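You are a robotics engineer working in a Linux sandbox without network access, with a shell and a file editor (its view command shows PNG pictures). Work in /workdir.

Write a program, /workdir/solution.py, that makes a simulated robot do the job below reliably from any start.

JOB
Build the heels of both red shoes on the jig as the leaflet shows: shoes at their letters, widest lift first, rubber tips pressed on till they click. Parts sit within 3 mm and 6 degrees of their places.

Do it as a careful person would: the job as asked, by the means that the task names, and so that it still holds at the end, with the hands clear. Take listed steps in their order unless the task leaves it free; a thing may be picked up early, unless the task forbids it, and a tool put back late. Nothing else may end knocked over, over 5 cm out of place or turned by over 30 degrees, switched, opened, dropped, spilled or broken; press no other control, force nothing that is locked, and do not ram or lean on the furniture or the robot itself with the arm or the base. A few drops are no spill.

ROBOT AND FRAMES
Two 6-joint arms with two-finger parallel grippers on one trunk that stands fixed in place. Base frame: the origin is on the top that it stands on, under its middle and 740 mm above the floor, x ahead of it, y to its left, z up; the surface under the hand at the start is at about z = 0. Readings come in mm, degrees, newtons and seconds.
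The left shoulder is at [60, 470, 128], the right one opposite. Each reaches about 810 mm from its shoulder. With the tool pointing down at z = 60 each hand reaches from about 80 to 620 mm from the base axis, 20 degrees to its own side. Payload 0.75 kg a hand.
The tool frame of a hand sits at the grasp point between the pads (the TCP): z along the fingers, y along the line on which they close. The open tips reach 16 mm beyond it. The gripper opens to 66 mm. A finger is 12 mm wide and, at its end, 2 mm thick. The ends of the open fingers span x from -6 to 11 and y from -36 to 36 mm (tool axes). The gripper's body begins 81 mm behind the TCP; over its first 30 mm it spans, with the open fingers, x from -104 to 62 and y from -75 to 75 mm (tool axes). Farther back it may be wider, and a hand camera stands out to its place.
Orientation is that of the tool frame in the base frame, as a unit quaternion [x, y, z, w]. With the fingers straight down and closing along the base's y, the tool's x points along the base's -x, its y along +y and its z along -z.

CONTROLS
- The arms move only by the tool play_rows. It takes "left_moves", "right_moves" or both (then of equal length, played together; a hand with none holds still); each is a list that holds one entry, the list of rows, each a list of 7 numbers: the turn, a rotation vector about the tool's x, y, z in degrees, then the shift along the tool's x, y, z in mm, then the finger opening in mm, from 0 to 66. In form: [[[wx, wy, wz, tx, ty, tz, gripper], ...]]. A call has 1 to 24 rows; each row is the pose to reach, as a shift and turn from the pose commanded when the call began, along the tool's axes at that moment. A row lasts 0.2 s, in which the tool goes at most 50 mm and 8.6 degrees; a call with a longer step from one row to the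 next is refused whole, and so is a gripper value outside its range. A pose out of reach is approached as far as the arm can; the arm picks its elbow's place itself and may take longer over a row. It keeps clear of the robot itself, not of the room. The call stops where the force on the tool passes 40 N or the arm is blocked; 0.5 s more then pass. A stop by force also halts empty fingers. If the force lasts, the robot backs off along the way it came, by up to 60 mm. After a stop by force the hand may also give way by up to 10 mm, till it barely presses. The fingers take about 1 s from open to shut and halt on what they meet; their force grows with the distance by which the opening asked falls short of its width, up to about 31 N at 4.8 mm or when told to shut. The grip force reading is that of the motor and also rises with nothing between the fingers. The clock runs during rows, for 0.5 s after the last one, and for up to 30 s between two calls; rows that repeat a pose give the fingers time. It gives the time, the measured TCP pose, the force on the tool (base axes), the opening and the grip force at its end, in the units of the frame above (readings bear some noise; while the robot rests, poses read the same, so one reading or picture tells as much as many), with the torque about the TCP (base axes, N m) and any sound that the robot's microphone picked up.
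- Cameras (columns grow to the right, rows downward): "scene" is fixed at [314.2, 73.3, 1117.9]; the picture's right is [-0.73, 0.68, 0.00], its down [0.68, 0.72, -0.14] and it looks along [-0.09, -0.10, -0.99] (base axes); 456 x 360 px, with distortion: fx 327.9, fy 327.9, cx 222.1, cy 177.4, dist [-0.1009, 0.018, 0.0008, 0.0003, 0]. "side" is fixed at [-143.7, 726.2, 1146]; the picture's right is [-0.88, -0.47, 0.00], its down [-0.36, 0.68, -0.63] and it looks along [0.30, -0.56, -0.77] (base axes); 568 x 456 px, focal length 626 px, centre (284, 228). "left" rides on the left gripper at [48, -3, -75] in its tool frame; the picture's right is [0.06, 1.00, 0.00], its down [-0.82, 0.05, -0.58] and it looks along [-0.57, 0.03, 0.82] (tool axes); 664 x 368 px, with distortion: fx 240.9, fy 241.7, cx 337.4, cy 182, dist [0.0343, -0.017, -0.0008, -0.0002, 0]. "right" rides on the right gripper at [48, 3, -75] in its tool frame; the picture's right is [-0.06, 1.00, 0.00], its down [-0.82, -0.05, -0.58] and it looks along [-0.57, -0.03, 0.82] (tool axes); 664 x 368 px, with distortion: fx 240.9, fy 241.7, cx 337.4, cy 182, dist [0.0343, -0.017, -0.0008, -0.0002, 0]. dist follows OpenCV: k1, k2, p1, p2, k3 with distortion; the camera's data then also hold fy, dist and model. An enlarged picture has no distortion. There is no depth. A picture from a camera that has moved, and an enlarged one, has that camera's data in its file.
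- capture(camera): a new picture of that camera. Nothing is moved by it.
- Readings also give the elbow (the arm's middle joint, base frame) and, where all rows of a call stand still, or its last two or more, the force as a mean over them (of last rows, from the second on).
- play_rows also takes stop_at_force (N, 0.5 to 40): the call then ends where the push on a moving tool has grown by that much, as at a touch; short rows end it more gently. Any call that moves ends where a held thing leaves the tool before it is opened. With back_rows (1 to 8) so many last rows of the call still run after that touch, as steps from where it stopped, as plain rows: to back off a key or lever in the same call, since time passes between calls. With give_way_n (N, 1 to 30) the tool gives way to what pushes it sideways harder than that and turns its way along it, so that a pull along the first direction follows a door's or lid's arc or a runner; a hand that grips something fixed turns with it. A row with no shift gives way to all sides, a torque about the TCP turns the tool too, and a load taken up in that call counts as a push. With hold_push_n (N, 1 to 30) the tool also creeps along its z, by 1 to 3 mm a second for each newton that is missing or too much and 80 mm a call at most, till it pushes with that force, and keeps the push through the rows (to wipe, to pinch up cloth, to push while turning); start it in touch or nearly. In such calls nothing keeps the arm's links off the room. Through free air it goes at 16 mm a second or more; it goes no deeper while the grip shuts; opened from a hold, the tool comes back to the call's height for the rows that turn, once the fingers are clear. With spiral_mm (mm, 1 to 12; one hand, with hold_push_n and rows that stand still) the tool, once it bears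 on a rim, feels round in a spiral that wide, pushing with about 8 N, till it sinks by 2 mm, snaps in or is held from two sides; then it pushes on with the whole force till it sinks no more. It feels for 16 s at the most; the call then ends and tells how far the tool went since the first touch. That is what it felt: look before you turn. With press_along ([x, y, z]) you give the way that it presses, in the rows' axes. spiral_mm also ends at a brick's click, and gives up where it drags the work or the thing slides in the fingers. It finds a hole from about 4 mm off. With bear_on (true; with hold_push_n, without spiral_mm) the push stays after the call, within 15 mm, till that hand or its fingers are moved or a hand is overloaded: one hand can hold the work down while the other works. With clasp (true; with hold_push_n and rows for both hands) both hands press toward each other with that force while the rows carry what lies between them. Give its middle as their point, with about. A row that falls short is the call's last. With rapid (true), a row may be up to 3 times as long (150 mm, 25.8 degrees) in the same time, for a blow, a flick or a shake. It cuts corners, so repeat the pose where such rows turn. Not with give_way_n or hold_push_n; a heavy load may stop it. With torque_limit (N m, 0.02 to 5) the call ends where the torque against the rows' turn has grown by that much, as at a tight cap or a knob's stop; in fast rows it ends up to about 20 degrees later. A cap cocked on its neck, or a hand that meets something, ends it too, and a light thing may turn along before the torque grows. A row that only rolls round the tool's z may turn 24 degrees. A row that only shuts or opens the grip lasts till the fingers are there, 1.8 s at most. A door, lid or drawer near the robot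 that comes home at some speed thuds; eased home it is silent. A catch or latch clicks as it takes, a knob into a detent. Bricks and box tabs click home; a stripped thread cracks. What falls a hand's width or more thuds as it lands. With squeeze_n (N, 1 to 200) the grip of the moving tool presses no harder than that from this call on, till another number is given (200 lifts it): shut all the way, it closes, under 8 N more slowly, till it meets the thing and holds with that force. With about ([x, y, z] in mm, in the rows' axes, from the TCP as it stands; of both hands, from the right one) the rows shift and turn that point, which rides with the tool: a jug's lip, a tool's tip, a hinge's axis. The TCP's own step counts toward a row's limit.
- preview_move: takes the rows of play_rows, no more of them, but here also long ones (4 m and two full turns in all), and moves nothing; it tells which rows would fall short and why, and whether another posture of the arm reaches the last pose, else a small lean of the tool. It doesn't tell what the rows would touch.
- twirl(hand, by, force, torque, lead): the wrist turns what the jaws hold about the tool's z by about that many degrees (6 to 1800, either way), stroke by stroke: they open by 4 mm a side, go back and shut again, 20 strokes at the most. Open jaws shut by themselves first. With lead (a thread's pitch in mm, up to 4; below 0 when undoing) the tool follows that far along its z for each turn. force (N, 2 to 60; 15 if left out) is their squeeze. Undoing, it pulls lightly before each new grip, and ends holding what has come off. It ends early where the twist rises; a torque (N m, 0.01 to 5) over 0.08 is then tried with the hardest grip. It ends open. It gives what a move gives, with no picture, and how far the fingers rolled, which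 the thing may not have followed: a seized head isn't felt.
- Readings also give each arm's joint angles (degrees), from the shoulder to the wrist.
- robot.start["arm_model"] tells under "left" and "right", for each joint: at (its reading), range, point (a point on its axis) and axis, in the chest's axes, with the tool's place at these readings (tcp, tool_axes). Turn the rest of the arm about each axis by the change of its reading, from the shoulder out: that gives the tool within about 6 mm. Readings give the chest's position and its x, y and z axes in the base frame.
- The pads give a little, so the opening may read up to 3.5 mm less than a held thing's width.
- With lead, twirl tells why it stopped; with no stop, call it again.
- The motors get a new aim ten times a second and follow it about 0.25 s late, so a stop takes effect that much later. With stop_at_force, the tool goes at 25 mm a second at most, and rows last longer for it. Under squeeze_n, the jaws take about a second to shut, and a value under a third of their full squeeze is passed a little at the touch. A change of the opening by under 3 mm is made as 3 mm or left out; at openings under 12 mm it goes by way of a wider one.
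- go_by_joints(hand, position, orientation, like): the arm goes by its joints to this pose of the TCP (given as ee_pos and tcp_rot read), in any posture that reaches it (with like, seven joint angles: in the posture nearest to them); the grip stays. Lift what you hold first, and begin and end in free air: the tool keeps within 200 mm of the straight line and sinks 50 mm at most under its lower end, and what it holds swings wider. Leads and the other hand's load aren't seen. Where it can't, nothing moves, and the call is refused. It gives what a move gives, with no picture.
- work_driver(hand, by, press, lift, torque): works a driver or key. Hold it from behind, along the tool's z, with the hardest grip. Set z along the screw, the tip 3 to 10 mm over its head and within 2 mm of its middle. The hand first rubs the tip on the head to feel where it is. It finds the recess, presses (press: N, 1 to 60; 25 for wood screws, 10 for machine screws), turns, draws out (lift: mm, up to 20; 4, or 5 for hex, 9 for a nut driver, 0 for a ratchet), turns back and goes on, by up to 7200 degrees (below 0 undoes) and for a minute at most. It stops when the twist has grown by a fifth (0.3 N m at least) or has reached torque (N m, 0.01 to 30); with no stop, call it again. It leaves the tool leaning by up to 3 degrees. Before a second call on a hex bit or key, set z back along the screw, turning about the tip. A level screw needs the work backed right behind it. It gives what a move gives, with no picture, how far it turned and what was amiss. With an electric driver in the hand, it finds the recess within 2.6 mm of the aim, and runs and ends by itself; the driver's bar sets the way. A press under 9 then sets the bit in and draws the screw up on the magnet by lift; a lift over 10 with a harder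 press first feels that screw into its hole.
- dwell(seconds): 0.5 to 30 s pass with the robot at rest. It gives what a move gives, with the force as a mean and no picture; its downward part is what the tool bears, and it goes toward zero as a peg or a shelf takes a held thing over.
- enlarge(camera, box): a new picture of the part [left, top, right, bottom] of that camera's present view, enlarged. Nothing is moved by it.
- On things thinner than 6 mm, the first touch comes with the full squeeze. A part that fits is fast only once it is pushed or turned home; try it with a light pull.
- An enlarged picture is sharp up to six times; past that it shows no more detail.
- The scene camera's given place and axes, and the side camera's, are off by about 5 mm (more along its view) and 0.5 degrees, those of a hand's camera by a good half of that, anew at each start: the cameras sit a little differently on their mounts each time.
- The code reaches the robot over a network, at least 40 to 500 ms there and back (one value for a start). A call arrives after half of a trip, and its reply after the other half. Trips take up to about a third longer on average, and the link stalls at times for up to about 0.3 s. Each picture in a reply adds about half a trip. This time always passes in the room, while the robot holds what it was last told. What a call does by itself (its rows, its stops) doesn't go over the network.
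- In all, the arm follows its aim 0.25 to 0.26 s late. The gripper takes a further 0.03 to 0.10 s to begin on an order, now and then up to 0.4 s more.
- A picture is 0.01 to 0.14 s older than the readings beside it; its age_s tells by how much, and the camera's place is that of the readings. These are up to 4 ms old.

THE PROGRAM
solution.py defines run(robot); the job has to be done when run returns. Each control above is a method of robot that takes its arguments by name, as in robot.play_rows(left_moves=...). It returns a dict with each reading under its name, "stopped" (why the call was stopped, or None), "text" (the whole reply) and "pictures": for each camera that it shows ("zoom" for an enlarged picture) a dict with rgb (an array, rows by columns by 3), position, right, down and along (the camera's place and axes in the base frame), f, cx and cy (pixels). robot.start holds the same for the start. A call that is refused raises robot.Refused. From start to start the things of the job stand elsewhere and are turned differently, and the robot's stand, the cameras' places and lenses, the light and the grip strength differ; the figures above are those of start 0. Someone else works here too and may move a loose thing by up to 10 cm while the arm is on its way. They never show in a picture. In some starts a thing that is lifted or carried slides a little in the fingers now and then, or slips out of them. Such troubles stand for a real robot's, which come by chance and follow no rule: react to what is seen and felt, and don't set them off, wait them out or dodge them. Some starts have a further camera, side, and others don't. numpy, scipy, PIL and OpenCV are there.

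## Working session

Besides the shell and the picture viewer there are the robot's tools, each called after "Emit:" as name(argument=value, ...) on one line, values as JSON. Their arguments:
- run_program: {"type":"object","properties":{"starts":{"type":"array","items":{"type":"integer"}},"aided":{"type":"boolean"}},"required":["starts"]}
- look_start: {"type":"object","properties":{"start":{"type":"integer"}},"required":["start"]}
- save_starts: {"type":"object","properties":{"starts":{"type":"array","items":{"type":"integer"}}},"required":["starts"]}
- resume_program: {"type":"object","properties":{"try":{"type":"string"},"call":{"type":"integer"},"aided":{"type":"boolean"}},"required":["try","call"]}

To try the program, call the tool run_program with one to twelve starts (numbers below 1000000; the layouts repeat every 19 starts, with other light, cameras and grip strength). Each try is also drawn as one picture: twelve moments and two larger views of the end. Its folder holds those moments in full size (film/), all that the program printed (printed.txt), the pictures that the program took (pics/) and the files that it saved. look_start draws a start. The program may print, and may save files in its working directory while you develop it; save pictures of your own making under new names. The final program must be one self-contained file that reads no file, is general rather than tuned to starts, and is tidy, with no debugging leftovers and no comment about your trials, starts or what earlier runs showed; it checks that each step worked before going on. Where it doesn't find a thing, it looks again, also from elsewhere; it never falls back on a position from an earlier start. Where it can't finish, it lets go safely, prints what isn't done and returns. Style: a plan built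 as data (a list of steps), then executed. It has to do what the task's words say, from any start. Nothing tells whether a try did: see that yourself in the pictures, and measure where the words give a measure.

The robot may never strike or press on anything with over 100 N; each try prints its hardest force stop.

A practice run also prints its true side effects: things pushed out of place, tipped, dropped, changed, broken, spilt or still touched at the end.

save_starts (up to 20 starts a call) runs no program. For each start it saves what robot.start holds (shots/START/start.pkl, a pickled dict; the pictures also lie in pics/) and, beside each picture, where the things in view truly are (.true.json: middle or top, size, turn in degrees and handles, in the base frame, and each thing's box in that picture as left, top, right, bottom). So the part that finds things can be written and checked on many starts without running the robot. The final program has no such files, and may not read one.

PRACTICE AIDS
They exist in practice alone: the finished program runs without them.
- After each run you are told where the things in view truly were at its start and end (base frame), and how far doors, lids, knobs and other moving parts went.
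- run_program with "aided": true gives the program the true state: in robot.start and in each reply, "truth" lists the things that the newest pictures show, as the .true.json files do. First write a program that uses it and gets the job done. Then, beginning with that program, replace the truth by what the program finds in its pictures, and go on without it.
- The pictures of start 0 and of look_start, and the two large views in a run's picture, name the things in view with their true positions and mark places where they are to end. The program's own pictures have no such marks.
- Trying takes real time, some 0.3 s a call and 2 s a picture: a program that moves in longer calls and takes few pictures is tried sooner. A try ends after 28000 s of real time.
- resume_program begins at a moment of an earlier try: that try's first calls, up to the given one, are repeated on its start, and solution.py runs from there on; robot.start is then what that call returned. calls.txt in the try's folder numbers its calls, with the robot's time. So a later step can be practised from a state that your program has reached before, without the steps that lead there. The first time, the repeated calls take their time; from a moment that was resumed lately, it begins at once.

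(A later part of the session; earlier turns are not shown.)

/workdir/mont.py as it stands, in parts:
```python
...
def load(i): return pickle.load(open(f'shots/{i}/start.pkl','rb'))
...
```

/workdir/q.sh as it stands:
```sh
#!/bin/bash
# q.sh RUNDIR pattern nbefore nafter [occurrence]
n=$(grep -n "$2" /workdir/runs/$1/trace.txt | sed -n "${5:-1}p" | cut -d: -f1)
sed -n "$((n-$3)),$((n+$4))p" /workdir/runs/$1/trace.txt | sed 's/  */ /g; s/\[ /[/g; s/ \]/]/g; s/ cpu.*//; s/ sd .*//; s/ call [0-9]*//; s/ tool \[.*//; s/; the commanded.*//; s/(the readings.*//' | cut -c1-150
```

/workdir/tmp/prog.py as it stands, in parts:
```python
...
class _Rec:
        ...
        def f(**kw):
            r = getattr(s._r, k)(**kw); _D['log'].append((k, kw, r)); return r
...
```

```bash
cd /workdir && ./q.sh 036_start311 "STEP put the brown lift on the right" 0 260 1 | awk '/STEP/{p=($0~/right shoe/)} p' | head -130 | cut -c1-150; ls *.py | tr '\n' ' '
```

```text
STEP put the brown lift on the right shoe
 play right 18 t180 [422.1 -288.1 84.8] ypr[0.1 -20.6 1.] trail [-0.3 2.3 3.6] F [-0.8 -0.5 2.] w 65.5 
PIC 36 right
 + right brown lift n83 sup0.98 sur0 col0.51 in room [434.6 -288. 15.6] ypr[1.3 -0.1 -0.1]
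 play right 10 t184 [432.7 -285.1 47.9] ypr[1.7 -19.7 0.1] trail [0. 5.3 4.8] F [1. 0.7 2.] w 65.5 
PIC 37 right
 + right brown lift n83 sup0.95 sur2 col0.57 in room [434.3 -287.7 15.4] ypr[1.2 -0.2 0.]
 play right 10 t187 [432.8 -288.8 45.6] ypr[1.1 -19.7 -0.1] trail [0.4 4. 3.7] F [-0.4 -0.5 1.7] w 65.5 
PIC 38 right
 + right brown lift n83 sup0.96 sur2 col0.58 in room [434.2 -287.6 15.4] ypr[1.1 -0.2 0.]
 play right 7 t189 [435.9 -288.2 28.8] ypr[1.1 -19.3 -0.2] trail [-1.8 3.7 2.3] F [-1.3 -0.4 1.6] w 65.5 
 == advance -1.0 miss [-2.2 -0.8 -1.9]
PIC 39 right
 + right brown lift n83 sup0.98 sur1 col0.58 in room [434.1 -287.6 15.4] ypr[1.1 -0.2 0.]
 play right 1 t192 [436.3 -288.1 28.6] ypr[0.9 -19.4 0.1] trail [-1.3 3.8 2.] F [-1.6 -0.5 1.8] w 53.3 
 play right 8 t194 [435.8 -289.3 58.1] ypr[0.7 -18.9 -0.2] trail [-5.3 0.2 -10.6] F [-0.1 -0.4 -3.8] w 53.3 
PIC 40 right
 + right brown lift n72 sup0.96 sur0 col0.61 in hand [-6. -0.2 -11.8] ypr[0.1 19.3 0.1]
 play right 28 t201 [252.5 21.9 176.] ypr[0.8 -20.2 -1.2] trail [-3.5 0.7 2.8] F [-0.8 -1.2 0.9] w 53.3 
PIC 41 right
 + right brown lift n72 sup0.86 sur0 col0.60 in hand [-6. -0.2 -11.7] ypr[0.1 19.5 0.1]
 + right shoe n86 sup0.95 sur1 col0.34 in jig [-83.5 -52.2 111.9] ypr[-0. -0.2 -0.1]
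 play right 10 t204 [251.5 24.9 163.3] ypr[0.7 -19.5 -0.1] trail [-3.4 1.9 3.1] F [-0.5 -2.2 0.3] w 53.3 
PIC 42 right
 + right brown lift n72 sup0.85 sur0 col0.57 in hand [-6. -0.2 -11.8] ypr[0.1 19.4 0.1]
 - right board n22 sup0.55 sur1 col0.24
 + right shoe n92 sup0.95 sur2 col0.36 in jig [-83.5 -52.3 111.8] ypr[0. -0.2 -0.1]
 play right 10 t209 [251.5 24.5 164.3] ypr[0.7 -19.5 -0.2] trail [-3.4 2.7 4.4] F [-0.2 -0.8 0.1] w 53.3 
PIC 43 right
 + right brown lift n72 sup0.85 sur0 col0.59 in hand [-6. -0.2 -11.7] ypr[0.1 19.4 0.1]
 - right board n22 sup0.55 sur1 col0.24
 + right shoe n91 sup0.96 sur1 col0.34 in jig [-83.5 -52.3 111.8] ypr[0. -0.1 -0.1]
 play right 7 t213 [251.5 23.2 144.7] ypr[0.7 -19.5 -0.4] trail [-3.3 2.1 0.6] F [-0.3 3.7 1.9] w 53.3 
 == advance -3.3 miss [-0. -0.5 -3.3]
PIC 44 right
 + right brown lift n66 sup0.71 sur0 col0.62 in hand [-6. -0.2 -11.7] ypr[0.2 19.6 0.]
 play right 7 t217 [251.4 23.4 131.5] ypr[0.5 -19.6 -0.] trail [-3.2 2.5 3.9] F [-1.3 0.9 2.5] w 53.3 
 == advance 0.1 miss [-0. -0.3 0.1]
 play right 1 t218 [252.7 23. 130.8] ypr[0.6 -19.8 -0.3] trail [-1.9 2.1 3.2] F [0.1 0.7 1.5] w 66.1 
 play right 10 t221 [255. 21.8 198.2] ypr[0.3 -19.9 -0.2] trail [-1.8 -1.3 -0.4] F [-2.9 -9.4 -2.8] w 66.1 
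 play right 3 t222 [255.6 21.6 159.1] ypr[0.8 -19.9 -1.] trail [-1.2 0.3 -5.1] F [-0.1 2.3 -1.3] w 66.1 
PIC 45 right
 + right shoe n123 sup0.95 sur3 col0.38 in jig [-83.6 -52.3 111.9] ypr[0. -0.1 -0.1]
 + right brown lift n60 sup0.80 sur1 col0.67 in right shoe [0.1 -0.2 0.1] ypr[-0.2 -0.1 0.2]
 play right 15 t228 [290.5 -329.7 235.3] ypr[-0.8 0.2 0.5] trail [0.9 2.5 -1.3] F [3.3 3.2 1.3] w 66.1 
STEP put the cream lift on the right shoe
 == grasp [3.8 0. 18.4] ypr[0. -20. 0.]
 play right 18 t272 [335.1 -290.7 81.] ypr[0.3 -19.8 1.] trail [-0.4 3.8 4.7] F [0.4 0.2 1.7] w 66.1 
PIC 54 right
 + right cream lift n80 sup0.97 sur4 col0.39 in room [348.9 -289.8 14.7] ypr[1.2 -0.2 -0.4]
 play right 10 t275 [347.3 -289.7 48.3] ypr[0.8 -19.8 -0.] trail [0.3 3.9 3.9] F [0.2 1.5 2.5] w 66.1 
PIC 55 right
 + right cream lift n80 sup0.99 sur1 col0.37 in room [348.8 -289.6 14.7] ypr[1.2 -0.1 -0.3]
 play right 7 t278 [351.4 -290.8 32.3] ypr[1.2 -19.1 -0.4] trail [-1. 2.5 3.2] F [-1.8 -0.3 2.] w 66.1 
 == advance -0.3 miss [-1.4 -1.6 -0.9]
PIC 56 right
 + right cream lift n80 sup0.94 sur1 col0.39 in room [348.7 -289.5 14.8] ypr[1.1 -0.1 -0.2]
 play right 1 t280 [351.9 -291.1 32.4] ypr[0.9 -19.2 -0.4] trail [-0.5 2.2 3.2] F [-2.1 -0.4 2.1] w 49.7 
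 play right 8 t282 [352.2 -292.2 65.9] ypr[1. -18.9 -0.7] trail [-3.9 -1.2 -5.7] F [0.8 1. -2.7] w 49.7 
PIC 57 right
 + right cream lift n69 sup0.91 sur1 col0.48 in hand [-8.9 -0.2 -15.8] ypr[-0.1 19.4 0.2]
 play right 28 t290 [252.2 23.5 182.9] ypr[1.6 -19.7 -0.9] trail [-3.4 1.9 5.] F [0.3 0.2 1.6] w 49.5 
PIC 58 right
 + right cream lift n68 sup0.88 sur0 col0.58 in hand [-8.9 -0.2 -15.7] ypr[-0.2 19.6 0.3]
 + right shoe n87 sup0.97 sur1 col0.37 in jig [-83.6 -52.3 111.9] ypr[0.1 -0.1 -0.1]
 play right 10 t293 [252.4 23.6 166.5] ypr[1.1 -19.3 -0.9] trail [-3.8 1.9 3.8] F [-0.6 -1.3 0.4] w 49.5 
PIC 59 right
 + right cream lift n68 sup0.87 sur0 col0.60 in hand [-8.9 -0.2 -15.6] ypr[-0.1 19.6 0.2]
 + right shoe n88 sup0.97 sur1 col0.38 in jig [-83.6 -52.3 111.9] ypr[0.1 -0.1 -0.1]
 play right 6 t296 [252.7 23.5 146.1] ypr[1.1 -19.6 -0.9] trail [-3.9 1.8 -2.8] F [1.3 5.9 2.7] w 49.5 
 == advance -6.6 miss [-0.2 -0.3 -6.6]
PIC 60 right
 + right cream lift n60 sup0.82 sur0 col0.57 in hand [-9. -0.2 -15.5] ypr[-0. 19.7 0.2]
 play right 6 t300 [252.6 24.3 137.9] ypr[0.9 -19.7 -0.3] trail [-3.8 2.8 3.] F [-0.9 6.5 7.3] w 49.5 
 == advance -0.8 miss [-0.2 0.6 -0.8]
 play right 1 t301 [253.8 23.3 135.9] ypr[1. -19.9 -0.7] trail [-2.6 1.8 1.1] F [-1. 0.2 1.6] w 66.1 
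 play right 10 t304 [256.2 23.3 196.4] ypr[0.5 -20.1 -0.5] trail [-2.2 -0.5 -0.3] F [-2.9 -8.2 -3.9] w 66.1 
PIC 61 right
 - right board n44 sup0.34 sur2 col0.26
 - right shoe n113 sup0.25 sur3 col0.44
 + right shoe n111 sup0.97 sur0 col0.45 WIDE5 in jig [-82.5 -54.9 111.] ypr[-0.1 -0.1 -0.8]
 - left shoe n67 sup0.37 sur24 col0.25
 + right cream lift n46 sup0.91 sur2 col0.53 in right shoe [-0.2 0.2 7.2] ypr[-0.1 -0.3 0.]
 play right 12 t308 [290.1 -330.1 237.4] ypr[-0.6 -0.2 0.5] trail [-1.5 0.4 -0.3] F [3.5 2.4 2.4] w 66.1 
STEP put the orange lift on the right shoe
 play right 18 t354 [248.8 -210.9 82.2] ypr[0.4 -19.9 0.7] trail [0.1 2.5 4.3] F [-0.9 1.3 1.8] w 66.1 
PIC 70 right
 + right orange lift n75 sup1.00 sur1 col0.70 in room [261.7 -209.2 16.2] ypr[1.1 0.2 -0.1]
 play right 10 t358 [260.5 -207.8 47.7] ypr[0.9 -19.6 0.] trail [1. 4.1 4.7] F [-0.3 1.1 2.2] w 66.1 
PIC 71 right
 + right orange lift n76 sup1.00 sur1 col0.70 in room [261.8 -209.1 16.] ypr[1.1 0.1 -0.1]
 play right 10 t361 [259.3 -210.1 46.6] ypr[0.9 -19.9 -0.2] trail [0.4 3. 4.2] F [-0.3 0.7 2.] w 66.1 
PIC 72 right
 + right orange lift n75 sup1.00 sur2 col0.70 in room [261.8 -209.2 16.] ypr[1. 0.1 0.]
 play right 7 t364 [265.4 -208.7 30.9] ypr[1. -19.8 -0.2] trail [0.4 3.8 4.3] F [0.5 0.6 2.2] w 66.1 
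 == advance -0.0 miss [-0.4 0.2 -0.2]
PIC 73 right
 + right orange lift n75 sup0.99 sur0 col0.66 in room [261.9 -209.1 15.9] ypr[1. 0. 0.]
 play right 1 t366 [265.3 -209.7 29.7] ypr[1.1 -19.7 -0.2] trail [0.4 2.8 3.2] F [0.4 1. 2.7] w 46.1 
 play right 8 t368 [266.7 -210.3 62.7] ypr[0.9 -19.7 -0.6] trail [-0.6 -2.8 -5.2] F [1. 0. -3.5] w 46.1 
PIC 74 right
 + right orange lift n63 sup0.94 sur1 col0.61 in hand [-8.5 -0.2 -12.2] ypr[0. 19.9 0.3]
 play right 25 t375 [253.2 23.1 174.6] ypr[1.7 -19.9 -1.5] trail [-3. 1.2 3.6] F [-0.2 -2.9 0.6] w 46.1 
PIC 75 right
 + right orange lift n63 sup0.92 sur0 col0.65 in hand [-8.6 -0.2 -12.] ypr[0.1 20. 0.4]
 + right shoe n81 sup0.98 sur1 col0.28 in jig [-81.2 -53.4 110.3] ypr[-0.1 -0.2 -0.4]
 - left shoe n36 sup0.25 sur2 col0.28
 play right 10 t379 [255.4 23.1 162.3] ypr[1.1 -20. -0.8] trail [-3.3 1.5 3.2] F [-0.2 -0.8 1.3] w 46.1 
PIC 76 right
 + right orange lift n63 sup0.90 sur0 col0.64 in hand [-8.6 -0.2 -12.] ypr[0.1 20. 0.4]
 + right shoe n85 sup0.99 sur1 col0.29 in jig [-81.2 -53.4 110.3] ypr[-0.1 -0.2 -0.3]
 - left shoe n33 sup0.24 sur6 col0.27
 play right 6 t382 [254.6 23.7 149.] ypr[0.7 -20.3 -0.6] trail [-4.4 2.4 4.5] F [-1.4 0.9 2.5] w 46.1 
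 play right 3 t383 [254.7 23.7 147.5] ypr[0.7 -20.3 -0.6] trail [-4.3 2.4 4.6] F [-1.6 1.1 3.1] w 46.1 
 == advance -0.2 miss [-1.1 0.8 -0.2]
PIC 77 right
 + right orange lift n64 sup0.77 sur2 col0.62 in hand [-8.5 -0.2 -12.] ypr[0.3 20.5 0.4]
 + right shoe n97 sup0.98 sur19 col0.30 in jig [-81.4 -53. 110.9] ypr[-0.1 -0. -0.1]
 play right 4 t386 [254.4 23.9 145.1] ypr[0.1 -20.3 -0.2] trail [-4.2 2.3 3.8] F [-2.6 -1. 2.6] w 46.1 
 == advance 0.6 miss [-0.9 0.7 0.6]
 play right 1 t388 [256.2 23.7 144.4] ypr[0.1 -20.6 -0.2] trail [-2.4 2.1 3.1] F [0.3 0.9 1.9] w 66.1 
 play right 9 t390 [258.1 24.3 195.7] ypr[-0.4 -21. 0.1] trail [-1.9 -0.2 -0.1] F [-2.3 -9.2 -4.] w 66.1 
PIC 78 right
 + right shoe n106 sup0.96 sur2 col0.32 in jig [-81.5 -53. 110.9] ypr[-0.1 -0.1 -0.2]
 + left shoe n63 sup0.79 sur28 col0.24 in jig [-83.3 51.7 111.7] ypr[-0. -0.1 0.]
 + right orange lift n51 sup0.88 sur0 col0.63 WIDE5 in right shoe [-1.7 -0. 15.6] ypr[0.5 -0.6 0.9]
 play right 12 t394 [292.4 -330.1 236.7] ypr[-1. 0. 0.4] trail [0.8 1.2 -1.5] F [3.4 2.4 2.4] w 66.1 
STEP put the grey lift on the right shoe
 == grasp [3.8 0. 18.4] ypr[0. -20. 0.]
 play right 18 t443 [331. -207.8 90.1] ypr[-0.5 -19.7 0.7] trail [-0.9 3.1 4.2] F [-0.2 0.6 1.9] w 66.1 
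ba0.py ba1.py dbg.py dev.py e1.py ed.py ex1.py ex2.py fitfing.py fitrest.py fitsole.py geo.py lay.py main.py mk.py mont.py off.py solution.py t1.py t10.py t11.py t12.py t13.py t14.py t15.py t16.py t17.py t18.py t2.py t20.py t21.py t22.py t23.py t24.py t25.py t26.py t27.py t28.py t29.py t3.py t30.py t31.py t32.py t33.py t34.py t35.py t36.py t37.py t37b.py t38.py t38b.py t39.py t4.py t40.py t41.py t42.py t43.py t44.py t45.py t46.py t47.py t48.py t49.py t5.py t50.py t51.py t52.py t53.py t54.py t55.py t56.py t57.py t58.py t59.py t6.py t60.py t60x.py t61.py t62.py t63.py t64.py t65.py t66.py t67.py t68.py t69.py t7.py t8.py t9.py tp.py v.py view.py z.py 
```

```bash
cd /workdir && grep -n -B1 -A6 "^PIC 61 " runs/036_start311/trace.txt | cut -c1-220; cat > t70.py <<'EOF'
import pickle,sys,glob,numpy as np
from scipy.spatial.transform import Rotation as R
np.set_printoptions(precision=2,suppress=True,linewidth=200)
for d in sys.argv[1:]:
    D=pickle.load(open(d+'/rec.pkl','rb')); log=D['log']; n=-1; last=None; out=[]
    lens={}
    for s in ('left','right'):
        st=D['start']; T=np.eye(4); T[:3,:3]=R.from_quat(st[s+'_tcp_rot']).as_matrix(); T[:3,3]=st[s+'_ee_pos']
        lens[s]=np.linalg.inv(T)@np.r_[st['pictures'][s]['position'],1]
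    for k,kw,r in log:
        if k=='capture':
            n+=1; s=kw['camera']; p=r['pictures'][s]
            T=np.eye(4); T[:3,:3]=R.from_quat(last[s+'_tcp_rot']).as_matrix(); T[:3,3]=last[s+'_ee_pos']
            dd=np.array(p['position'])-(T@lens[s])[:3]
            if np.linalg.norm(dd)>0.8: out.append('%d%s:%.1f(age%.2f)'%(n,s[0],np.linalg.norm(dd),p.get('age_s',-1)))
        else: last=r
    print(d[-12:],n,' '.join(out))
print([k for k in r.keys()], list(p.keys()))
EOF
timeout 500 python t70.py runs/036_start3*
```

```text
334-  play right 10 t304 [256.2  23.3 196.4] ypr[  0.5 -20.1  -0.5] trail [-2.2 -0.5 -0.3] F [-2.9 -8.2 -3.9] w 66.1 
335:PIC 61 right call 160 tool [256.3  23.3 196.6] ypr[  0.6 -20.1  -0.6] cpu 53
336-    - right board n44 sup0.34 sur2 col0.26
337-    - right shoe n113 sup0.25 sur3 col0.44
338-    + right shoe n111 sup0.97 sur0 col0.45 WIDE5 in jig [-82.5 -54.9 111. ] ypr[-0.1 -0.1 -0.8] sd [0.2 0.2 0.1 0.6 0.4 0.9]
339-    - left shoe n67 sup0.37 sur24 col0.25
340-    + right cream lift n46 sup0.91 sur2 col0.53 in right shoe [-0.2  0.2  7.2] ypr[-0.1 -0.3  0. ] sd [0.3 0.3 0.3 0.3 0.2 0.3]
341-  play right 12 t308 [ 290.1 -330.1  237.4] ypr[-0.6 -0.2  0.5] trail [-1.5  0.4 -0.3] F [3.5 2.4 2.4] w 66.1 
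036_start300 142 5l:0.9(age0.11) 10r:0.8(age0.11) 12r:1.2(age0.09) 24l:0.9(age0.11) 46r:0.8(age0.12) 52l:1.0(age0.11) 107l:0.8(age0.10) 111l:0.8(age0.12) 125r:0.9(age0.11) 132l:1.0(age0.11) 141l:1.1(age0.11) 142r:1.1(age0.12)
036_start301 131 
036_start302 145 2r:1.0(age0.09) 18r:2.0(age0.10) 19r:2.2(age0.10) 20r:2.3(age0.08) 21r:1.9(age0.11) 22r:2.4(age0.09) 23r:2.1(age0.09) 24r:1.9(age0.09) 25r:2.4(age0.09) 26r:1.7(age0.11) 29r:1.5(age0.11) 30r:1.5(age0.09) 31r:1.3(age0.11) 32r:1.3(age0.09) 33r:0.8(age0.11) 35r:0.9(age0.11) 36r:0.9(age0.11) 39r:0.8(age0.11) 62l:0.8(age0.10) 92r:1.1(age0.09) 114l:1.0(age0.10)
036_start303 125 8l:0.8(age0.04) 11r:1.0(age0.03) 12r:1.0(age0.02) 49l:1.5(age0.04) 55r:0.8(age0.04) 100r:0.8(age0.04)
036_start304 137 6l:0.9(age0.12) 8l:0.9(age0.11) 15r:0.8(age0.13) 33l:1.0(age0.14) 40r:0.9(age0.11) 103r:1.2(age0.10) 107l:1.2(age0.14) 110l:0.9(age0.11)
036_start305 139 40r:1.0(age0.04) 78r:0.9(age0.05) 101r:0.8(age0.03) 116r:0.9(age0.04)
036_start306 141 6l:0.9(age0.04) 15r:0.9(age0.05) 16r:1.5(age0.05) 17r:1.9(age0.03) 18r:1.3(age0.03) 19r:1.6(age0.03) 20r:1.7(age0.03) 21r:1.0(age0.04) 24r:1.1(age0.04) 25r:1.2(age0.06) 26r:1.1(age0.03) 27r:1.0(age0.05) 28r:1.3(age0.04) 29r:1.0(age0.04) 32r:1.0(age0.02) 39l:0.8(age0.05) 42l:0.8(age0.05) 46r:0.9(age0.04) 50r:0.9(age0.03) 52r:2.0(age0.04) 55r:1.0(age0.04) 69r:0.8(age0.05) 70r:1.2(age0.05) 72r:1.1(age0.04) 101r:1.0(age0.03) 102r:0.9(age0.04) 117r:0.9(age0.06) 121r:0.9(age0.03) 126r:1.5(age0.04)
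036_start307 135 16r:0.8(age0.03)
036_start308 132 5l:0.9(age0.04) 7l:1.3(age0.04) 17r:0.9(age0.04)
036_start309 132 12r:1.0(age0.10) 100l:0.9(age0.12) 105l:1.0(age0.12)
036_start310 206 81l:0.9(age0.02) 92l:0.9(age0.05) 113l:1.1(age0.04) 119l:0.8(age0.03) 145r:1.8(age0.04) 151l:0.9(age0.04) 160r:0.8(age0.03) 188r:0.9(age0.05)
036_start311 183 127r:0.8(age0.11) 140l:0.9(age0.11)
['stopped', 'text', 'clock', 'left_ee_pos', 'left_tcp_rot', 'left_contact_force', 'left_torque', 'left_width', 'left_grip_force', 'left_joint angles', 'left_elbow', 'right_ee_pos', 'right_tcp_rot', 'right_contact_force', 'right_torque', 'right_width', 'right_grip_force', 'right_joint angles', 'right_elbow', "left joints allow a turn about the tool's z of", 'chest position', 'chest axes', 'stops so far', 'pictures'] ['position', 'right', 'down', 'along', 'f', 'cx', 'cy', 'fy', 'dist', 'model', 'age_s', 'rgb']
```

```bash
cd /workdir && cat src/c_belief.py; sed -n 1,290p src/d_vision.py
```

```text
# ---------------------------------------------------------------- what is known, and how well

def spread(tip, yaw, across, height):
    """Standard deviations of a pose's six errors."""
    return np.array([tip, tip, yaw, across, across, height], float)


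class Belief:
    """One Gaussian over the errors of all poses and joint offsets, six numbers for each."""

    def __init__(self):
        self.blocks, self.cov = [], np.zeros((0, 0))

    def add(self, block, deviations):
        block.belief, block.at = self, slice(len(self.cov), len(self.cov) + 6)
        self.blocks.append(block)
        self.cov = np.pad(self.cov, (0, 6))
        self.loosen(block, deviations)
        return block

    def loosen(self, block, deviations, keep=1.0, about=None):
        """Makes a block less certain; about is the pose, in its frame, in whose axes it may have moved."""
        root = np.diag(deviations) if about is None else adjoint(about) * deviations
        self.cov[block.at] *= keep
        self.cov[:, block.at] *= keep
        self.cov[block.at, block.at] += root @ root.T

    def absorb(self, relation, measured, information, pull):
        """Takes in a fitted pose; relation() gives that pose as believed, with its Jacobian."""
        before = [block.value for block in self.blocks]
        change = np.zeros(len(self.cov))
        for _ in range(6):
            believed, jacobian = relation()
            miss = log(believed @ inv(measured)) - jacobian @ change
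            if np.any(change) and norm(miss + jacobian @ change - expected) < 0.02:
                break
            cross = self.cov @ jacobian.T
            gain = cross @ inv(np.eye(6) + information @ jacobian @ cross)
            change = gain @ (pull - information @ miss)
            expected = miss + jacobian @ change
            for block, value in zip(self.blocks, before):
                block.value = block.moved(value, change[block.at])
        self.cov -= gain @ information @ cross.T
        self.cov = (self.cov + self.cov.T) / 2


class Offsets:
    """By how much an arm's joints stand off their readings."""

    def __init__(self):
        self.value = np.zeros(6)

    @staticmethod
    def moved(value, change):
        return value + change


class Frame:
    """An uncertain pose, given in its parent's frame, or in the room's if it has none."""

    def __init__(self, value, parent=None):
        self.value, self.parent = value, parent

    @staticmethod
    def moved(value, change):
        return value @ exp(change)

    def state(self):
        """The pose in the room, and the Jacobian of its twist over the belief's errors."""
        base, jacobian = self.parent.state() if self.parent else (np.eye(4), np.zeros((6, len(self.belief.cov))))
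        own = base @ self.value
        jacobian[:, self.at] += adjoint(own)
        return own, jacobian

    @property
    def pose(self):
        return self.parent.pose @ self.value if self.parent else self.value

    def seen_from(self, other):
        (own, jacobian), (base, base_jacobian) = self.state(), other.state()
        return inv(base) @ own, adjoint(inv(base)) @ (jacobian - base_jacobian)

    def hand_to(self, parent):
        """Lets the frame ride on another parent from now on."""
        own, jacobian = self.seen_from(parent) if parent else self.state()
        mix = np.eye(len(self.belief.cov))
        mix[self.at] = adjoint(inv(own)) @ jacobian
        self.belief.cov = mix @ self.belief.cov @ mix.T
        self.value, self.parent = own, parent


class Thing(Frame):
    """Something that can be seen; its place is where it belongs, as another thing and a pose on that."""

    def __init__(self, name, shape, parent=None, landmark=False, nudge=None):
        super().__init__(np.eye(4), parent)
        self.name, self.shape, self.landmark, self.nudge, self.found = name, shape, landmark, nudge, False
        self.middle, self.place = np.eye(4), None

    @property
    def pivot(self):
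        """The pose about which the thing moves by chance: the tool's if it is held, else its middle."""
        return inv(self.value) if isinstance(self.parent, Arm) else self.middle

    def loosen(self, deviations, keep=1.0):
        self.belief.loosen(self, deviations, keep, self.pivot)

    def suppose(self, value, deviations, parent=None):
        """Forgets where the thing was and starts from a guess."""
        self.value, self.parent = value, parent
        self.loosen(deviations, keep=0)


# ---------------------------------------------------------------- seeing

Fit = namedtuple("Fit", "pose information pull support count surprise colour")
STILL = np.zeros(6)
# A flat thing that is seen at a smaller slant than this would fit any straight edge.
EDGE_ON = 0.12


def sample(image, places):
    places = places.astype(np.float32)
    return cv2.remap(image, places[..., 0], places[..., 1], cv2.INTER_LINEAR, borderMode=cv2.BORDER_REPLICATE)


class Picture:
    """A hand camera's picture, with the part that the fingers hide masked out."""

    BINS = 8

    def __init__(self, data, camera, fingers, opening):
        self.camera = camera
        self.rgb = cv2.GaussianBlur(data["rgb"].astype(np.float32), (0, 0), 0.7)
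        self.focal = np.array([data["f"], data.get("fy", data["f"])])
        self.centre = np.array([data["cx"], data["cy"]]) - 0.5
        self.distortion = data.get("dist", np.zeros(5))
        self.height, self.width = self.rgb.shape[:2]
        self.whole = np.pad(np.ones((self.height - 8, self.width - 8), np.uint8), 4)
        self.free = self.whole.copy()
        to_camera = inv(camera.pose) @ fingers.pose
        for sign, border in ((-1, -2000), (1, 2000)):
            outer, *tip, inner = self.project(placed(to_camera, finger_lines(sign, opening)))
            shoulder = tip[0] + (outer - tip[0]) * 1.8
            foot = tip[-1] + (inner - tip[-1]) * 4
            corners = np.int32([(border, shoulder[1] - 40), shoulder, *tip, foot, (border, foot[1])])
            cv2.fillPoly(self.free, [corners], 0)
        self.free = cv2.erode(self.free, np.ones((9, 9), np.uint8))
        self.likeness = {}

    def project(self, points):
        """Pixels of points given in the camera's axes."""
        depth = np.maximum(points[..., 2], 1e-3)
        x, y = points[..., 0] / depth, points[..., 1] / depth
        k1, k2, p1, p2, k3 = self.distortion
        r2 = np.minimum(x * x + y * y, 3.0)
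        gain = 1 + r2 * (k1 + r2 * (k2 + r2 * k3))
        return np.stack([x * gain + 2 * p1 * x * y + p2 * (r2 + 2 * x * x),
                         y * gain + 2 * p2 * x * y + p1 * (r2 + 2 * y * y)], axis=-1) * self.focal + self.centre

    def cells(self, pixels):
        """Rows and columns of pixels; those outside fall on the masked border."""
        return (np.clip(pixels[..., 1] + 0.5, 0, self.height - 1).astype(int),
                np.clip(pixels[..., 0] + 0.5, 0, self.width - 1).astype(int))

    def mask(self, shape):
        """Where in the picture a shape can show; only the fingers, which have no solids, can show anywhere."""
        return self.free if shape.solids else self.whole

    @cached_property
    def gradient(self):
        """The gradient of the channel that changes most, relative to the brightness."""
        level = self.rgb.mean(axis=2, keepdims=True) + 40
        dx, dy = (cv2.Sobel(self.rgb, -1, *order, scale=1 / 8) / level for order in ((1, 0), (0, 1)))
        channel = (dx * dx + dy * dy).argmax(axis=2)[..., None]
        return tuple(np.take_along_axis(part, channel, 2)[..., 0] for part in (dx, dy))

    @cached_property
    def faint(self):
        """The weakest gradient that stands out from the grain."""
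        return max(0.012, 2.2 * np.median(np.hypot(*self.gradient)[self.free > 0]))

    @cached_property
    def edge_distance(self):
        """For each direction, how far each pixel is from an edge that runs that way."""
        dx, dy = self.gradient
        scale = 100 / self.faint
        slopes = [np.int16(np.clip(part * scale, -9000, 9000)) for part in (dx, dy)]
        edges = cv2.Canny(*slopes, 110, 220, L2gradient=True)
        direction = np.arctan2(dy, dx) / np.pi * self.BINS
        return np.array([cv2.distanceTransform(
            np.uint8(~((edges > 0) & (abs((direction - k + self.BINS / 2) % self.BINS - self.BINS / 2) < 0.9))),
            cv2.DIST_L2, 3) for k in range(self.BINS)])

    @cached_property
    def logs(self):
        return np.log(cv2.GaussianBlur(self.rgb, (0, 0), 1.2) + 8)

    def colour(self, name):
        """How much each pixel is like the named colour, from 0 to 1."""
        if name not in self.likeness:
            logs, (warm, yellow, level) = self.logs, COLOURS[name]
            leeway = 0.075 + 0.17 * np.hypot(warm, yellow)
            hue = (logs[..., 0] - logs[..., 1] - warm) ** 2 + (logs[..., 1] - logs[..., 2] - yellow) ** 2
            miss = hue / leeway ** 2 + ((logs.max(axis=2) - np.log(level + 8)) / 0.5) ** 2
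            self.likeness[name] = 1 / (1 + (miss / 3.5) ** 2)
        return self.likeness[name]

    def edges(self, shape, frames, chosen=slice(None)):
        """The shape's edge samples: places before the camera, pixels, normals and whether they face it."""
        points, along = placed(frames, shape.points[chosen]), turned(frames, shape.along[chosen])
        eye = -np.einsum("...ji,...j->...i", frames[..., :3, :3], frames[..., :3, 3])
        sight = eye[..., None, :] - shape.points[chosen]
        sight /= (sight * sight).sum(axis=-1, keepdims=True) ** 0.5
        one, other = ((sight * faces[chosen]).sum(axis=-1) for faces in (shape.face, shape.other_face))
        broad = other * shape.breadth[chosen] * self.focal[0] > 2.2 * points[..., 2]
        facing = (one * other < 0) | (one > 0.2 * shape.painted[chosen]) & broad
        run = along[..., :2] * points[..., 2:] - points[..., :2] * along[..., 2:]
        return points, self.project(points), unit(run[..., ::-1] * [-1, 1]), facing & (points[..., 2] > 20)

    def tint(self, shape, frame):
        """A plain shape's colour at this pose, as logarithms, and, if its top is even, its range of shades."""
        if not shape.plain:
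            return None
        cells = self.cells(self.project(placed(frame, shape.patches[0][1])))
        logs = np.log(self.rgb[cells][self.free[cells] > 0] + 8)
        if not len(logs):
            return None
        colour = np.median(logs, axis=0)
        even = not shape.painted.any()
        shades = [0] + [shade.mean() for shade in logs - colour if even and shade.std() < 0.08]
        return colour, (min(shades), max(shades))

    def nearest_edges(self, pixels, normals, painted, reach, tint):
        """How far along each normal the best edge lies, and how strong it is."""
        steps = np.arange(-np.ceil(reach) - 2, np.ceil(reach) + 2.1, 0.5)
        line = pixels[:, None] + steps[:, None] * normals[:, None]
        aside = (normals[:, ::-1] * [1, -1])[:, None]
        profile = sum(sample(self.rgb, line + k * aside) for k in (-1, 0, 1)) / 3
        slope = profile[:, 4:-2] - profile[:, 2:-4]
        strength = np.where(painted[:, None], np.maximum(slope.mean(axis=2), 0), np.sqrt((slope ** 2).mean(axis=2)))
        before, here, after = strength[:, :-2], strength[:, 1:-1], strength[:, 2:]
        contrast = here / (profile[:, 4:-4].mean(axis=2) + 40) * ((here >= before) & (here > after))
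        if tint is not None:
            colour, shades = tint
            inside = np.log(profile[:, :-8] + 8) - colour
            level = inside.mean(axis=2) + 0.12
            contrast *= np.hypot(inside.std(axis=2) / 0.16, (level - np.clip(level, *shades)) / 0.7) < 1
        best = (np.sqrt(contrast) * np.exp(-0.5 * (steps[4:-4] / (0.7 * reach)) ** 2)).argmax(axis=1)
        before, here, after, contrast = (part[np.arange(len(best)), best] for part in (before, here, after, contrast))
        peak = np.clip(0.25 * (before - after) / (before + after - 2 * here - 1e-9), -0.3, 0.3)
        return steps[4:-4][best] + peak, contrast

    def leverage(self, points, normals):
        """How the edges move along their normals with a twist in the camera's axes."""
        slope = np.c_[normals, -(normals * points[:, :2]).sum(axis=1) / points[:, 2]] * self.focal[0] / points[:, 2:]
        return np.c_[np.cross(points, slope) * DEG, slope]

    def colour_score(self, shape, frames):
        total = 0
        for name, points, facing, weight in shape.patches:
            seen = placed(frames, points)
            cells = self.cells(self.project(seen))
            shown = self.mask(shape)[cells] * ((turned(frames, facing) * seen).sum(axis=-1) < 0)
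            total = total + weight * ((self.colour(name)[cells] - 0.4) * shown).sum(axis=-1)
        return total

    def blob_score(self, shape, frames):
        """How much a plain shape stands out at these poses: of its colour within, and of another around."""
        (name, inner, *_), (_, outer, *_) = shape.patches[:2]
        within, around = (self.cells(self.project(placed(frames, points))) for points in (inner, outer))
        contrast = norm(self.logs[around] - np.median(self.logs[within], axis=1, keepdims=True), axis=2)
        likeness = (self.colour(name)[within] * self.free[within]).mean(axis=1)
        return (likeness - 0.25) * np.tanh(contrast / 0.12).mean(axis=1)

    def score(self, shape, frames, slack):
        """How well the shape matches at each of these poses, give or take slack pixels."""
        chosen = slice(None, None, 1 + len(shape.points) // (130 if slack > 3 else 260))
        _, pixels, normals, facing = self.edges(shape, frames, chosen)
        cells = self.cells(pixels)
        direction = np.rint(np.arctan2(normals[..., 1], normals[..., 0]) / np.pi * self.BINS).astype(int) % self.BINS
        match = np.maximum(1 - self.edge_distance[(direction, *cells)] / (2 * slack), 0)
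        edges = ((match - 0.25) * facing * self.mask(shape)[cells]).sum(axis=-1) / (facing.sum(axis=-1) + 1)
        return edges + 0.6 * self.colour_score(shape, frames)


def hidden(points, eye, solids):
    """Which points lie in or behind one of these convex solids, seen from the eye."""
    result = np.zeros(len(points), bool)
    for planes in solids:
        outside = points @ planes[:, :3].T + planes[:, 3]
        gap = outside.max(axis=1, keepdims=True)
        margin = np.clip(gap - 1, -1.5, 1.5)
        start, end = eye @ planes[:, :3].T + planes[:, 3] - margin, outside - margin
        crossing = start / (start - end + 1e-9)
        enter = np.where(start > end, crossing, 0).max(axis=1)
        leave = np.where(start < end, crossing, 1).min(axis=1)
        result |= (enter < leave) | (gap[:, 0] < -1.5)
    return result


class Sighting:
    """The attempt to see one thing in one picture, supposing that it may have moved by some leeway."""

    def __init__(self, picture, thing, others, leeway=STILL):
        self.picture, self.thing, self.shape, self.leeway = picture, thing, thing.shape, leeway
        self.blockers = [(inv(other.pose) @ picture.camera.pose, other.shape.solids)
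                         for other in others if other is not thing and other.found]
        self.expected, jacobian = self.relation()
        root = adjoint(self.expected @ thing.pivot) * leeway
        self.cov = jacobian @ thing.belief.cov @ jacobian.T + root @ root.T + 1e-6 * np.eye(6)

    def relation(self):
        return self.thing.seen_from(self.picture.camera)

    def visible(self, frame):
        points, pixels, _, facing = self.picture.edges(self.shape, frame)
        shown = np.flatnonzero(facing & (self.picture.mask(self.shape)[self.picture.cells(pixels)] > 0))
        for to_other, solids in [(inv(frame), self.shape.solids)] + self.blockers:
            shown = shown[~hidden(placed(to_other, points[shown]), to_other[:3, 3], solids)]
        return shown

    def doubt(self, shown):
        """By how many pixels these edges may lie off their expected places, and their leverage."""
        points, _, normals, _ = self.picture.edges(self.shape, self.expected, shown)
        leverage = self.picture.leverage(points, normals)
        return np.sqrt(np.percentile((leverage @ self.cov * leverage).sum(axis=1), 85)), leverage

    def search(self, random, doubt, leverage):
        """The best matching pose among those that the belief allows, by a narrowing random search."""
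        stiffness, prior = leverage.T @ leverage / len(leverage), inv(self.cov)
        slack = np.clip(doubt / 3, 2, 12)
        twists = random.multivariate_normal(np.zeros(6), 1.5 * self.cov, int(np.clip(60 * doubt ** 1.3, 400, 6000)))
        for _ in range(4 + int(2 * np.log2(slack))):
            scores = (self.picture.score(self.shape, exp(twists) @ self.expected, slack)
                      - 0.004 * (twists @ prior * twists).sum(axis=1))
            best = twists[np.argsort(-scores)[:30]]
            step = inv(prior + stiffness * (2.5 / slack) ** 2)
            twists = np.r_[best, np.repeat(best, 12, axis=0) + random.multivariate_normal(np.zeros(6), step, 360)]
            slack = max(1.5, slack * 0.72)
        return exp(best[0]) @ self.expected

    def fit(self, frame, reach):
        """Draws the shape's edges onto those of the picture, from this pose on."""
        picture, prior = self.picture, inv(self.cov)
        for round_ in range(7):
            if round_ in (0, 3):
                shown, tint = self.visible(frame), picture.tint(self.shape, frame)
            if len(shown) < 6:
                return None
            points, pixels, normals, _ = picture.edges(self.shape, frame, shown)
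            scale = picture.focal[0] / points[:, 2]
            offsets, contrast = picture.nearest_edges(pixels, normals, self.shape.painted[shown], reach, tint)
            variance = 0.3 ** 2 + (0.15 * scale) ** 2 + (0.6 * picture.faint / (contrast + 1e-6)) ** 2
            share = np.minimum(self.shape.length[shown] * scale / 10, 1) * (contrast > 0.7 * picture.faint)
            leverage, step = picture.leverage(points, normals), np.zeros(6)
            strayed = log(frame @ inv(self.expected))
            for _ in range(3):
                left = offsets - leverage @ step
                weights = share / variance / (1 + left ** 2 / (2 * variance + (reach - 1.5) ** 2 / 4))
                information = leverage.T @ (leverage * weights[:, None])
                step = np.linalg.solve(information + prior, leverage.T @ (weights * offsets) - prior @ strayed)
            frame, reach = exp(step) @ frame, max(1.5, reach * 0.7)
        if self.shape.plain and frame[:3, 2] @ unit(frame[:3, 3]) > -EDGE_ON:
            return None
        left, strayed = offsets - leverage @ step, strayed + step
        agree = (abs(left) < 0.7 + 0.25 * scale) & (contrast > picture.faint)
        support = np.average(agree, weights=1 - 0.5 * self.shape.plain * self.shape.painted[shown])
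        return Fit(frame, information, leverage.T @ (weights * left), support, len(shown),
                   strayed @ prior @ strayed, picture.colour_score(self.shape, frame))

    def attempt(self, random, wanted):
        """The thing's fit, or None if too little of it is in view to judge."""
        shown = self.visible(self.expected)
        if len(shown) < 12:
            return None
        doubt, leverage = self.doubt(shown)
        if doubt > 2.5 and not wanted and len(shown) < 45:
            return None
        fit = self.fit(self.expected, np.clip(2.5 * doubt, 2, 6)) if doubt < 4 or self.thing.found else None
        if doubt > 1.5 and not (fit and fit.support > 0.85):
            other = self.fit(self.search(random, doubt, leverage), 3)
            fit = max(filter(None, (fit, other)), key=merit, default=None)
        return fit

    def accept(self, fit):
        noise = np.diag(np.square(spread(0.04, 0.04, 0.1, 0.1)))
        damping = inv(np.eye(6) + fit.information @ noise)
        self.thing.loosen(self.leeway)
        self.thing.belief.absorb(self.relation, fit.pose, damping @ fit.information, damping @ fit.pull)
        self.thing.found = True


def merit(fit):
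    return fit.support * fit.count / (fit.count + 10) + 0.3 * fit.colour - 0.003 * fit.surprise


def credible(fit):
    return fit is not None and fit.support > 0.5 + 2 / fit.count and fit.surprise < 45
```

```bash
cd /workdir && cat off.py; grep -c "shoe.*WIDE" runs/03[356]_start*/trace.txt | tr '\n' ' '; grep "shoe n.*WIDE5 in jig" runs/03[0-6]_start*/trace.txt | cut -c1-140
```

```text
"offline access to recorded looks:  O=Off('012'); j=O.at(n) (before look n) / O.at(n,True) (after); O.picture(n)"
import glob,pickle,sys,os,io,types,numpy as np,cv2
src=''.join(open(f).read() for f in sorted(glob.glob('/workdir/src/*.py')))+'\n\n'+open('/workdir/dbg.py').read()
M=types.ModuleType('prog'); sys.modules['prog']=M; exec(compile(src,'/workdir/tmp/prog.py','exec'),M.__dict__); open('/workdir/tmp/prog.py','w').write(src)
M._D.update(out=sys.stdout,dir='/workdir/tmp/off'); os.makedirs('/workdir/tmp/off',exist_ok=True)
def quiet(on=True): M._D['out']=open(os.devnull,'w') if on else sys.stdout
class Off:
    Refused=RuntimeError
    def __init__(s,run):
        s.dir=glob.glob(f'/workdir/runs/{run}*')[0]; R=pickle.load(open(s.dir+'/rec.pkl','rb')); s.R=R; s.start=R['start']; s.snaps=R.get('snaps') or {}
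        s.caps=[(k,kw,r) for k,kw,r in R['log'] if k=='capture']; s.job=M.Job(s)
    def capture(s,camera):
        M._D['log'].append(s.caps[s.n]); M._D['log'][:]=M._D['log'][-1:]; return s.caps[s.n][2]
    def at(s,n,after=False):
        M._flush(); s.n=n; M._D['n']=n-1; side,w,a,b=s.snaps[n]; M._restore(s.job,b if after else a); s.arm=s.job.arms[side]; s.T={t.name:t for t in s.job.things}; s.wanted=[s.T[x] for x in w]; return s.job
    def picture(s,n):
        s.at(n,True); s.job.picture=M.Picture(s.caps[n][2]['pictures'][s.arm.side],s.arm.camera,s.arm.fingers,s.arm.width); s.job.picture.n=n
        M._D['img']=cv2.resize(s.rgb(n),None,fx=2,fy=2,interpolation=cv2.INTER_CUBIC); M._D['n']=n; return s.job.picture
    def rgb(s,n): k,kw,r=s.caps[n]; return r['pictures'][kw['camera']]['rgb']
    def truth(s,n): return s.caps[n][2].get('truth')
runs/035_start202/trace.txt:2 runs/035_start205/trace.txt:2 runs/035_start210/trace.txt:4 runs/035_start63/trace.txt:2 runs/036_start300/trace.txt:1 runs/036_start301/trace.txt:0 runs/036_start302/trace.txt:5 runs/036_start303/trace.txt:2 runs/036_start304/trace.txt:0 runs/036_start305/trace.txt:1 runs/036_start306/trace.txt:4 runs/036_start307/trace.txt:1 runs/036_start308/trace.txt:0 runs/036_start309/trace.txt:1 runs/036_start310/trace.txt:0 runs/036_start311/trace.txt:3 runs/030_start137/trace.txt:    + left shoe n79 sup0.97 sur0 col0.39 WIDE5 in jig [-83.3  54.3 113.7] ypr[ 0.1  0.1 -0.3] sd [0.3 0.2 0.1 0.
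runs/030_start137/trace.txt:    + left shoe n80 sup0.99 sur0 col0.29 WIDE5 in jig [-84.1  52.9 111.4] ypr[-0.1 -0.3  0.2] sd [0.3 0.2 0.1 0.
runs/030_start139/trace.txt:    + right shoe n118 sup0.96 sur0 col0.42 WIDE5 in jig [-82.  -54.8 111.3] ypr[-0.3  0.  -0.7] sd [0.2 0.2 0.1 
runs/030_start139/trace.txt:    + right shoe n111 sup0.93 sur0 col0.42 WIDE5 in jig [-82.2 -54.8 110.2] ypr[-0.3 -0.2 -0.7] sd [0.3 0.2 0.1 
runs/030_start140/trace.txt:    + right shoe n113 sup0.93 sur0 col0.39 WIDE5 in jig [-82.6 -55.3 111.1] ypr[-0.  -0.1 -0.7] sd [0.2 0.2 0.1 
runs/030_start140/trace.txt:    + right shoe n110 sup0.96 sur0 col0.46 WIDE5 in jig [-82.5 -55.4 110.5] ypr[-0.  -0.4 -0.4] sd [0.2 0.2 0.1 
runs/030_start142/trace.txt:    + left shoe n84 sup0.99 sur0 col0.36 WIDE5 in jig [-82.9  52.3 110.9] ypr[ 0.8 -0.1 -0.4] sd [0.3 0.2 0.1 0.
runs/030_start142/trace.txt:    + left shoe n119 sup0.94 sur0 col0.45 WIDE5 in jig [-83.4  51.8 110.5] ypr[ 0.  -0.4 -0.4] sd [0.2 0.2 0.1 0
runs/030_start145/trace.txt:    + right shoe n90 sup0.97 sur0 col0.29 WIDE5 in jig [-81.8 -53.5 110. ] ypr[-0.1 -0.3 -0.5] sd [0.3 0.2 0.1 0
runs/030_start147/trace.txt:    + right shoe n121 sup0.93 sur0 col0.43 WIDE5 in jig [-82.3 -54.9 110.9] ypr[-0.1 -0.1 -0.9] sd [0.2 0.2 0.1 
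runs/031_start152/trace.txt:    + left shoe n129 sup0.92 sur0 col0.42 WIDE5 in jig [-83.3  52.5 111.7] ypr[-0.3 -0.2  0.1] sd [0.2 0.2 0.1 0
runs/031_start155/trace.txt:    + right shoe n88 sup0.93 sur21 col0.44 WIDE5 in jig [-71.  -65.9 112.5] ypr[-7.8 -0.2 -0.2] sd [0.4 0.3 0.3 
runs/031_start155/trace.txt:    + left shoe n69 sup0.99 sur35 col0.21 WIDE5 in jig [-57.7  41.3 108.8] ypr[-8.2 -0.2  0.6] sd [0.5 0.3 0.3 1
runs/031_start155/trace.txt:    + right shoe n82 sup0.99 sur12 col0.34 WIDE5 in jig [-81.2 -56.8 110.9] ypr[-0.3 -0.2 -0.5] sd [0.5 0.3 0.4 
runs/032_start153/trace.txt:    + left shoe n82 sup0.94 sur5 col0.34 WIDE5 in jig [-76.2  68.3 110.5] ypr[-4.  -0.5 -0.1] sd [0.3 0.3 0.3 1.
runs/032_start153/trace.txt:    + right shoe n88 sup0.98 sur4 col0.43 WIDE5 in jig [-81.3 -36.6 111.3] ypr[-4.1  0.6  0.2] sd [0.5 0.3 0.3 1
runs/032_start153/trace.txt:    + left shoe n104 sup0.80 sur12 col0.33 WIDE5 in jig [-99.3  32.2 109.5] ypr[7.8 0.1 0. ] sd [0.3 0.2 0.1 0.6
runs/032_start156/trace.txt:    + left shoe n84 sup0.99 sur12 col0.39 WIDE5 in jig [-66.3  57.7 110.8] ypr[ 3.8 -0.2  0.4] sd [0.3 0.2 0.3 1
runs/032_start156/trace.txt:    + right shoe n89 sup0.94 sur19 col0.46 WIDE5 in jig [-60.1 -48.8 110.7] ypr[ 4.1  0.5 -0.5] sd [0.5 0.4 0.3 
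runs/032_start156/trace.txt:    + left shoe n83 sup0.99 sur0 col0.33 WIDE5 in jig [-83.8  52.8 111.1] ypr[-0.1 -0.3  0.2] sd [0.3 0.2 0.1 0.
runs/032_start156/trace.txt:    + left shoe n85 sup0.96 sur15 col0.50 WIDE5 in jig [-68.9  44.6 110.9] ypr[-7.8 -0.2 -0. ] sd [0.3 0.2 0.1 0
runs/032_start160/trace.txt:    + left shoe n76 sup0.76 sur21 col0.39 WIDE5 in jig [-100.2   63.9  117.6] ypr[4.9 1.9 0.2] sd [0.5 0.4 0.3 1
runs/032_start160/trace.txt:    + left shoe n81 sup0.98 sur1 col0.33 WIDE5 in jig [-106.8   66.5  110.8] ypr[ 3.9 -0.4 -0.2] sd [0.3 0.2 0.3
runs/032_start160/trace.txt:    + right shoe n94 sup0.90 sur0 col0.33 WIDE5 in jig [-83.4 -51.9 111.4] ypr[-0.1 -0.4  0.2] sd [0.4 0.3 0.1 0
runs/032_start160/trace.txt:    + left shoe n94 sup0.90 sur27 col0.49 WIDE5 in jig [-55.9  28.7 110.4] ypr[8.1 0.1 0.6] sd [0.3 0.2 0.1 0.5 
runs/032_start161/trace.txt:    + left shoe n87 sup1.00 sur14 col0.40 WIDE5 in jig [-67.5  31.  110.7] ypr[ 4.1 -0.2  0.6] sd [0.3 0.2 0.3 1
runs/032_start161/trace.txt:    + right shoe n93 sup0.99 sur22 col0.38 WIDE5 in jig [-61.1 -73.8 112.1] ypr[4.2 0.  0. ] sd [0.3 0.2 0.3 1.2
runs/032_start161/trace.txt:    + right shoe n94 sup0.72 sur17 col0.29 WIDE5 in jig [-41.1 -53.2 113.1] ypr[-1.3  0.3 -0.8] sd [0.3 0.3 0.3 
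runs/032_start161/trace.txt:    + right shoe n96 sup0.98 sur1 col0.35 WIDE5 in jig [-37.2 -46.6 111.7] ypr[-3.7  0.  -0.3] sd [0.3 0.2 0.3 1
runs/034_start205/trace.txt:    + left shoe n85 sup0.92 sur0 col0.39 WIDE5 in jig [-84.5  53.7 112.4] ypr[ 0.6 -0.2 -0.3] sd [0.3 0.2 0.1 0.
runs/034_start205/trace.txt:    + left shoe n77 sup0.96 sur0 col0.51 WIDE5 in jig [-82.6  52.1 108.4] ypr[-0.2 -1.1 -0.2] sd [0.3 0.2 0.1 0.
runs/034_start205/trace.txt:    + left shoe n79 sup0.94 sur0 col0.29 WIDE5 in jig [-84.2  53.4 110.3] ypr[ 0.9 -0.2 -0.5] sd [0.3 0.2 0.1 0.
runs/034_start205/trace.txt:    + left shoe n79 sup0.99 sur0 col0.30 WIDE5 in jig [-84.1  52.5 111.2] ypr[-0.  -0.3 -0.3] sd [0.3 0.2 0.1 0.
runs/034_start205/trace.txt:    + left shoe n78 sup0.94 sur0 col0.28 WIDE5 in jig [-84.1  53.1 107.6] ypr[ 1.  -1.5 -0.9] sd [0.3 0.2 0.1 0.
runs/034_start210/trace.txt:    + right shoe n115 sup0.94 sur0 col0.47 WIDE5 in jig [-82.1 -54.7 111.2] ypr[-0.2  0.  -0.9] sd [0.2 0.2 0.1 
runs/034_start210/trace.txt:    + left shoe n31 sup1.00 sur0 col0.22 WIDE5 in jig [-81.8  52.7 110.3] ypr[0.  0.3 0.2] sd [1.1 3.2 0.6 0.7 0
runs/035_start202/trace.txt:    + right shoe n116 sup0.91 sur0 col0.40 WIDE5 in jig [-82.4 -54.8 111.1] ypr[-0.2 -0.2 -0.7] sd [0.2 0.2 0.1 
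runs/035_start202/trace.txt:    + right shoe n108 sup0.96 sur0 col0.47 WIDE5 in jig [-82.1 -53.9 109.9] ypr[-0.3 -0.4 -0.5] sd [0.2 0.2 0.1 
runs/035_start210/trace.txt:    + right shoe n124 sup0.94 sur0 col0.45 WIDE5 in jig [-81.9 -54.6 111.2] ypr[-0.3  0.1 -1.1] sd [0.2 0.2 0.1 
runs/035_start210/trace.txt:    + left shoe n82 sup0.91 sur0 col0.33 WIDE5 in jig [-83.   52.8 109.1] ypr[ 0.3 -1.3  0.2] sd [0.3 0.2 0.1 0.
runs/035_start210/trace.txt:    + right shoe n112 sup0.94 sur0 col0.44 WIDE5 in jig [-81.2 -54.7 109.9] ypr[-0.  -0.3 -0.7] sd [0.2 0.2 0.1 
runs/035_start63/trace.txt:    + right shoe n114 sup0.94 sur0 col0.45 WIDE5 in jig [-82.4 -54.5 111.4] ypr[-0.3  0.1 -0.5] sd [0.2 0.2 0.1 0
runs/035_start63/trace.txt:    + left shoe n83 sup0.93 sur0 col0.39 WIDE5 in jig [-82.2  49.  109.7] ypr[-0.2 -0.4 -0.6] sd [0.3 0.2 0.2 0.5
runs/036_start303/trace.txt:    + right shoe n126 sup0.94 sur0 col0.41 WIDE5 in jig [-82.7 -54.6 112. ] ypr[-0.6  0.2 -1.2] sd [0.2 0.2 0.1 
runs/036_start303/trace.txt:    + right shoe n116 sup0.93 sur0 col0.47 WIDE5 in jig [-82.9 -54.9 111.8] ypr[-0.4  0.1 -0.9] sd [0.2 0.2 0.1 
runs/036_start306/trace.txt:    + right shoe n123 sup0.98 sur0 col0.45 WIDE5 in jig [-81.8 -54.7 111.9] ypr[-0.2  0.2 -0.9] sd [0.2 0.2 0.1 
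runs/036_start306/trace.txt:    + right shoe n112 sup0.92 sur0 col0.43 WIDE5 in jig [-81.8 -54.8 110.6] ypr[-0.1 -0.2 -0.7] sd [0.2 0.2 0.1 
runs/036_start306/trace.txt:    + right shoe n90 sup0.97 sur0 col0.28 WIDE5 in jig [-81.9 -54.3 110.3] ypr[-0.2 -0.3 -0.7] sd [0.3 0.2 0.1 0
runs/036_start307/trace.txt:    + left shoe n55 sup0.75 sur0 col0.11 WIDE5 in jig [-83.6  52.7 113.6] ypr[-1.3  1.1  0.7] sd [0.4 0.3 0.2 0.
runs/036_start309/trace.txt:    + right shoe n122 sup0.93 sur0 col0.37 WIDE5 in jig [-82.6 -54.5 111.2] ypr[-0.5 -0.2 -1.3] sd [0.2 0.2 0.1 
runs/036_start311/trace.txt:    + right shoe n111 sup0.97 sur0 col0.45 WIDE5 in jig [-82.5 -54.9 111. ] ypr[-0.1 -0.1 -0.8] sd [0.2 0.2 0.1 
runs/036_start311/trace.txt:    + right shoe n91 sup0.98 sur0 col0.26 WIDE5 in jig [-82.1 -53.7 109.8] ypr[-0.2 -0.3 -0.5] sd [0.3 0.2 0.1 0
```

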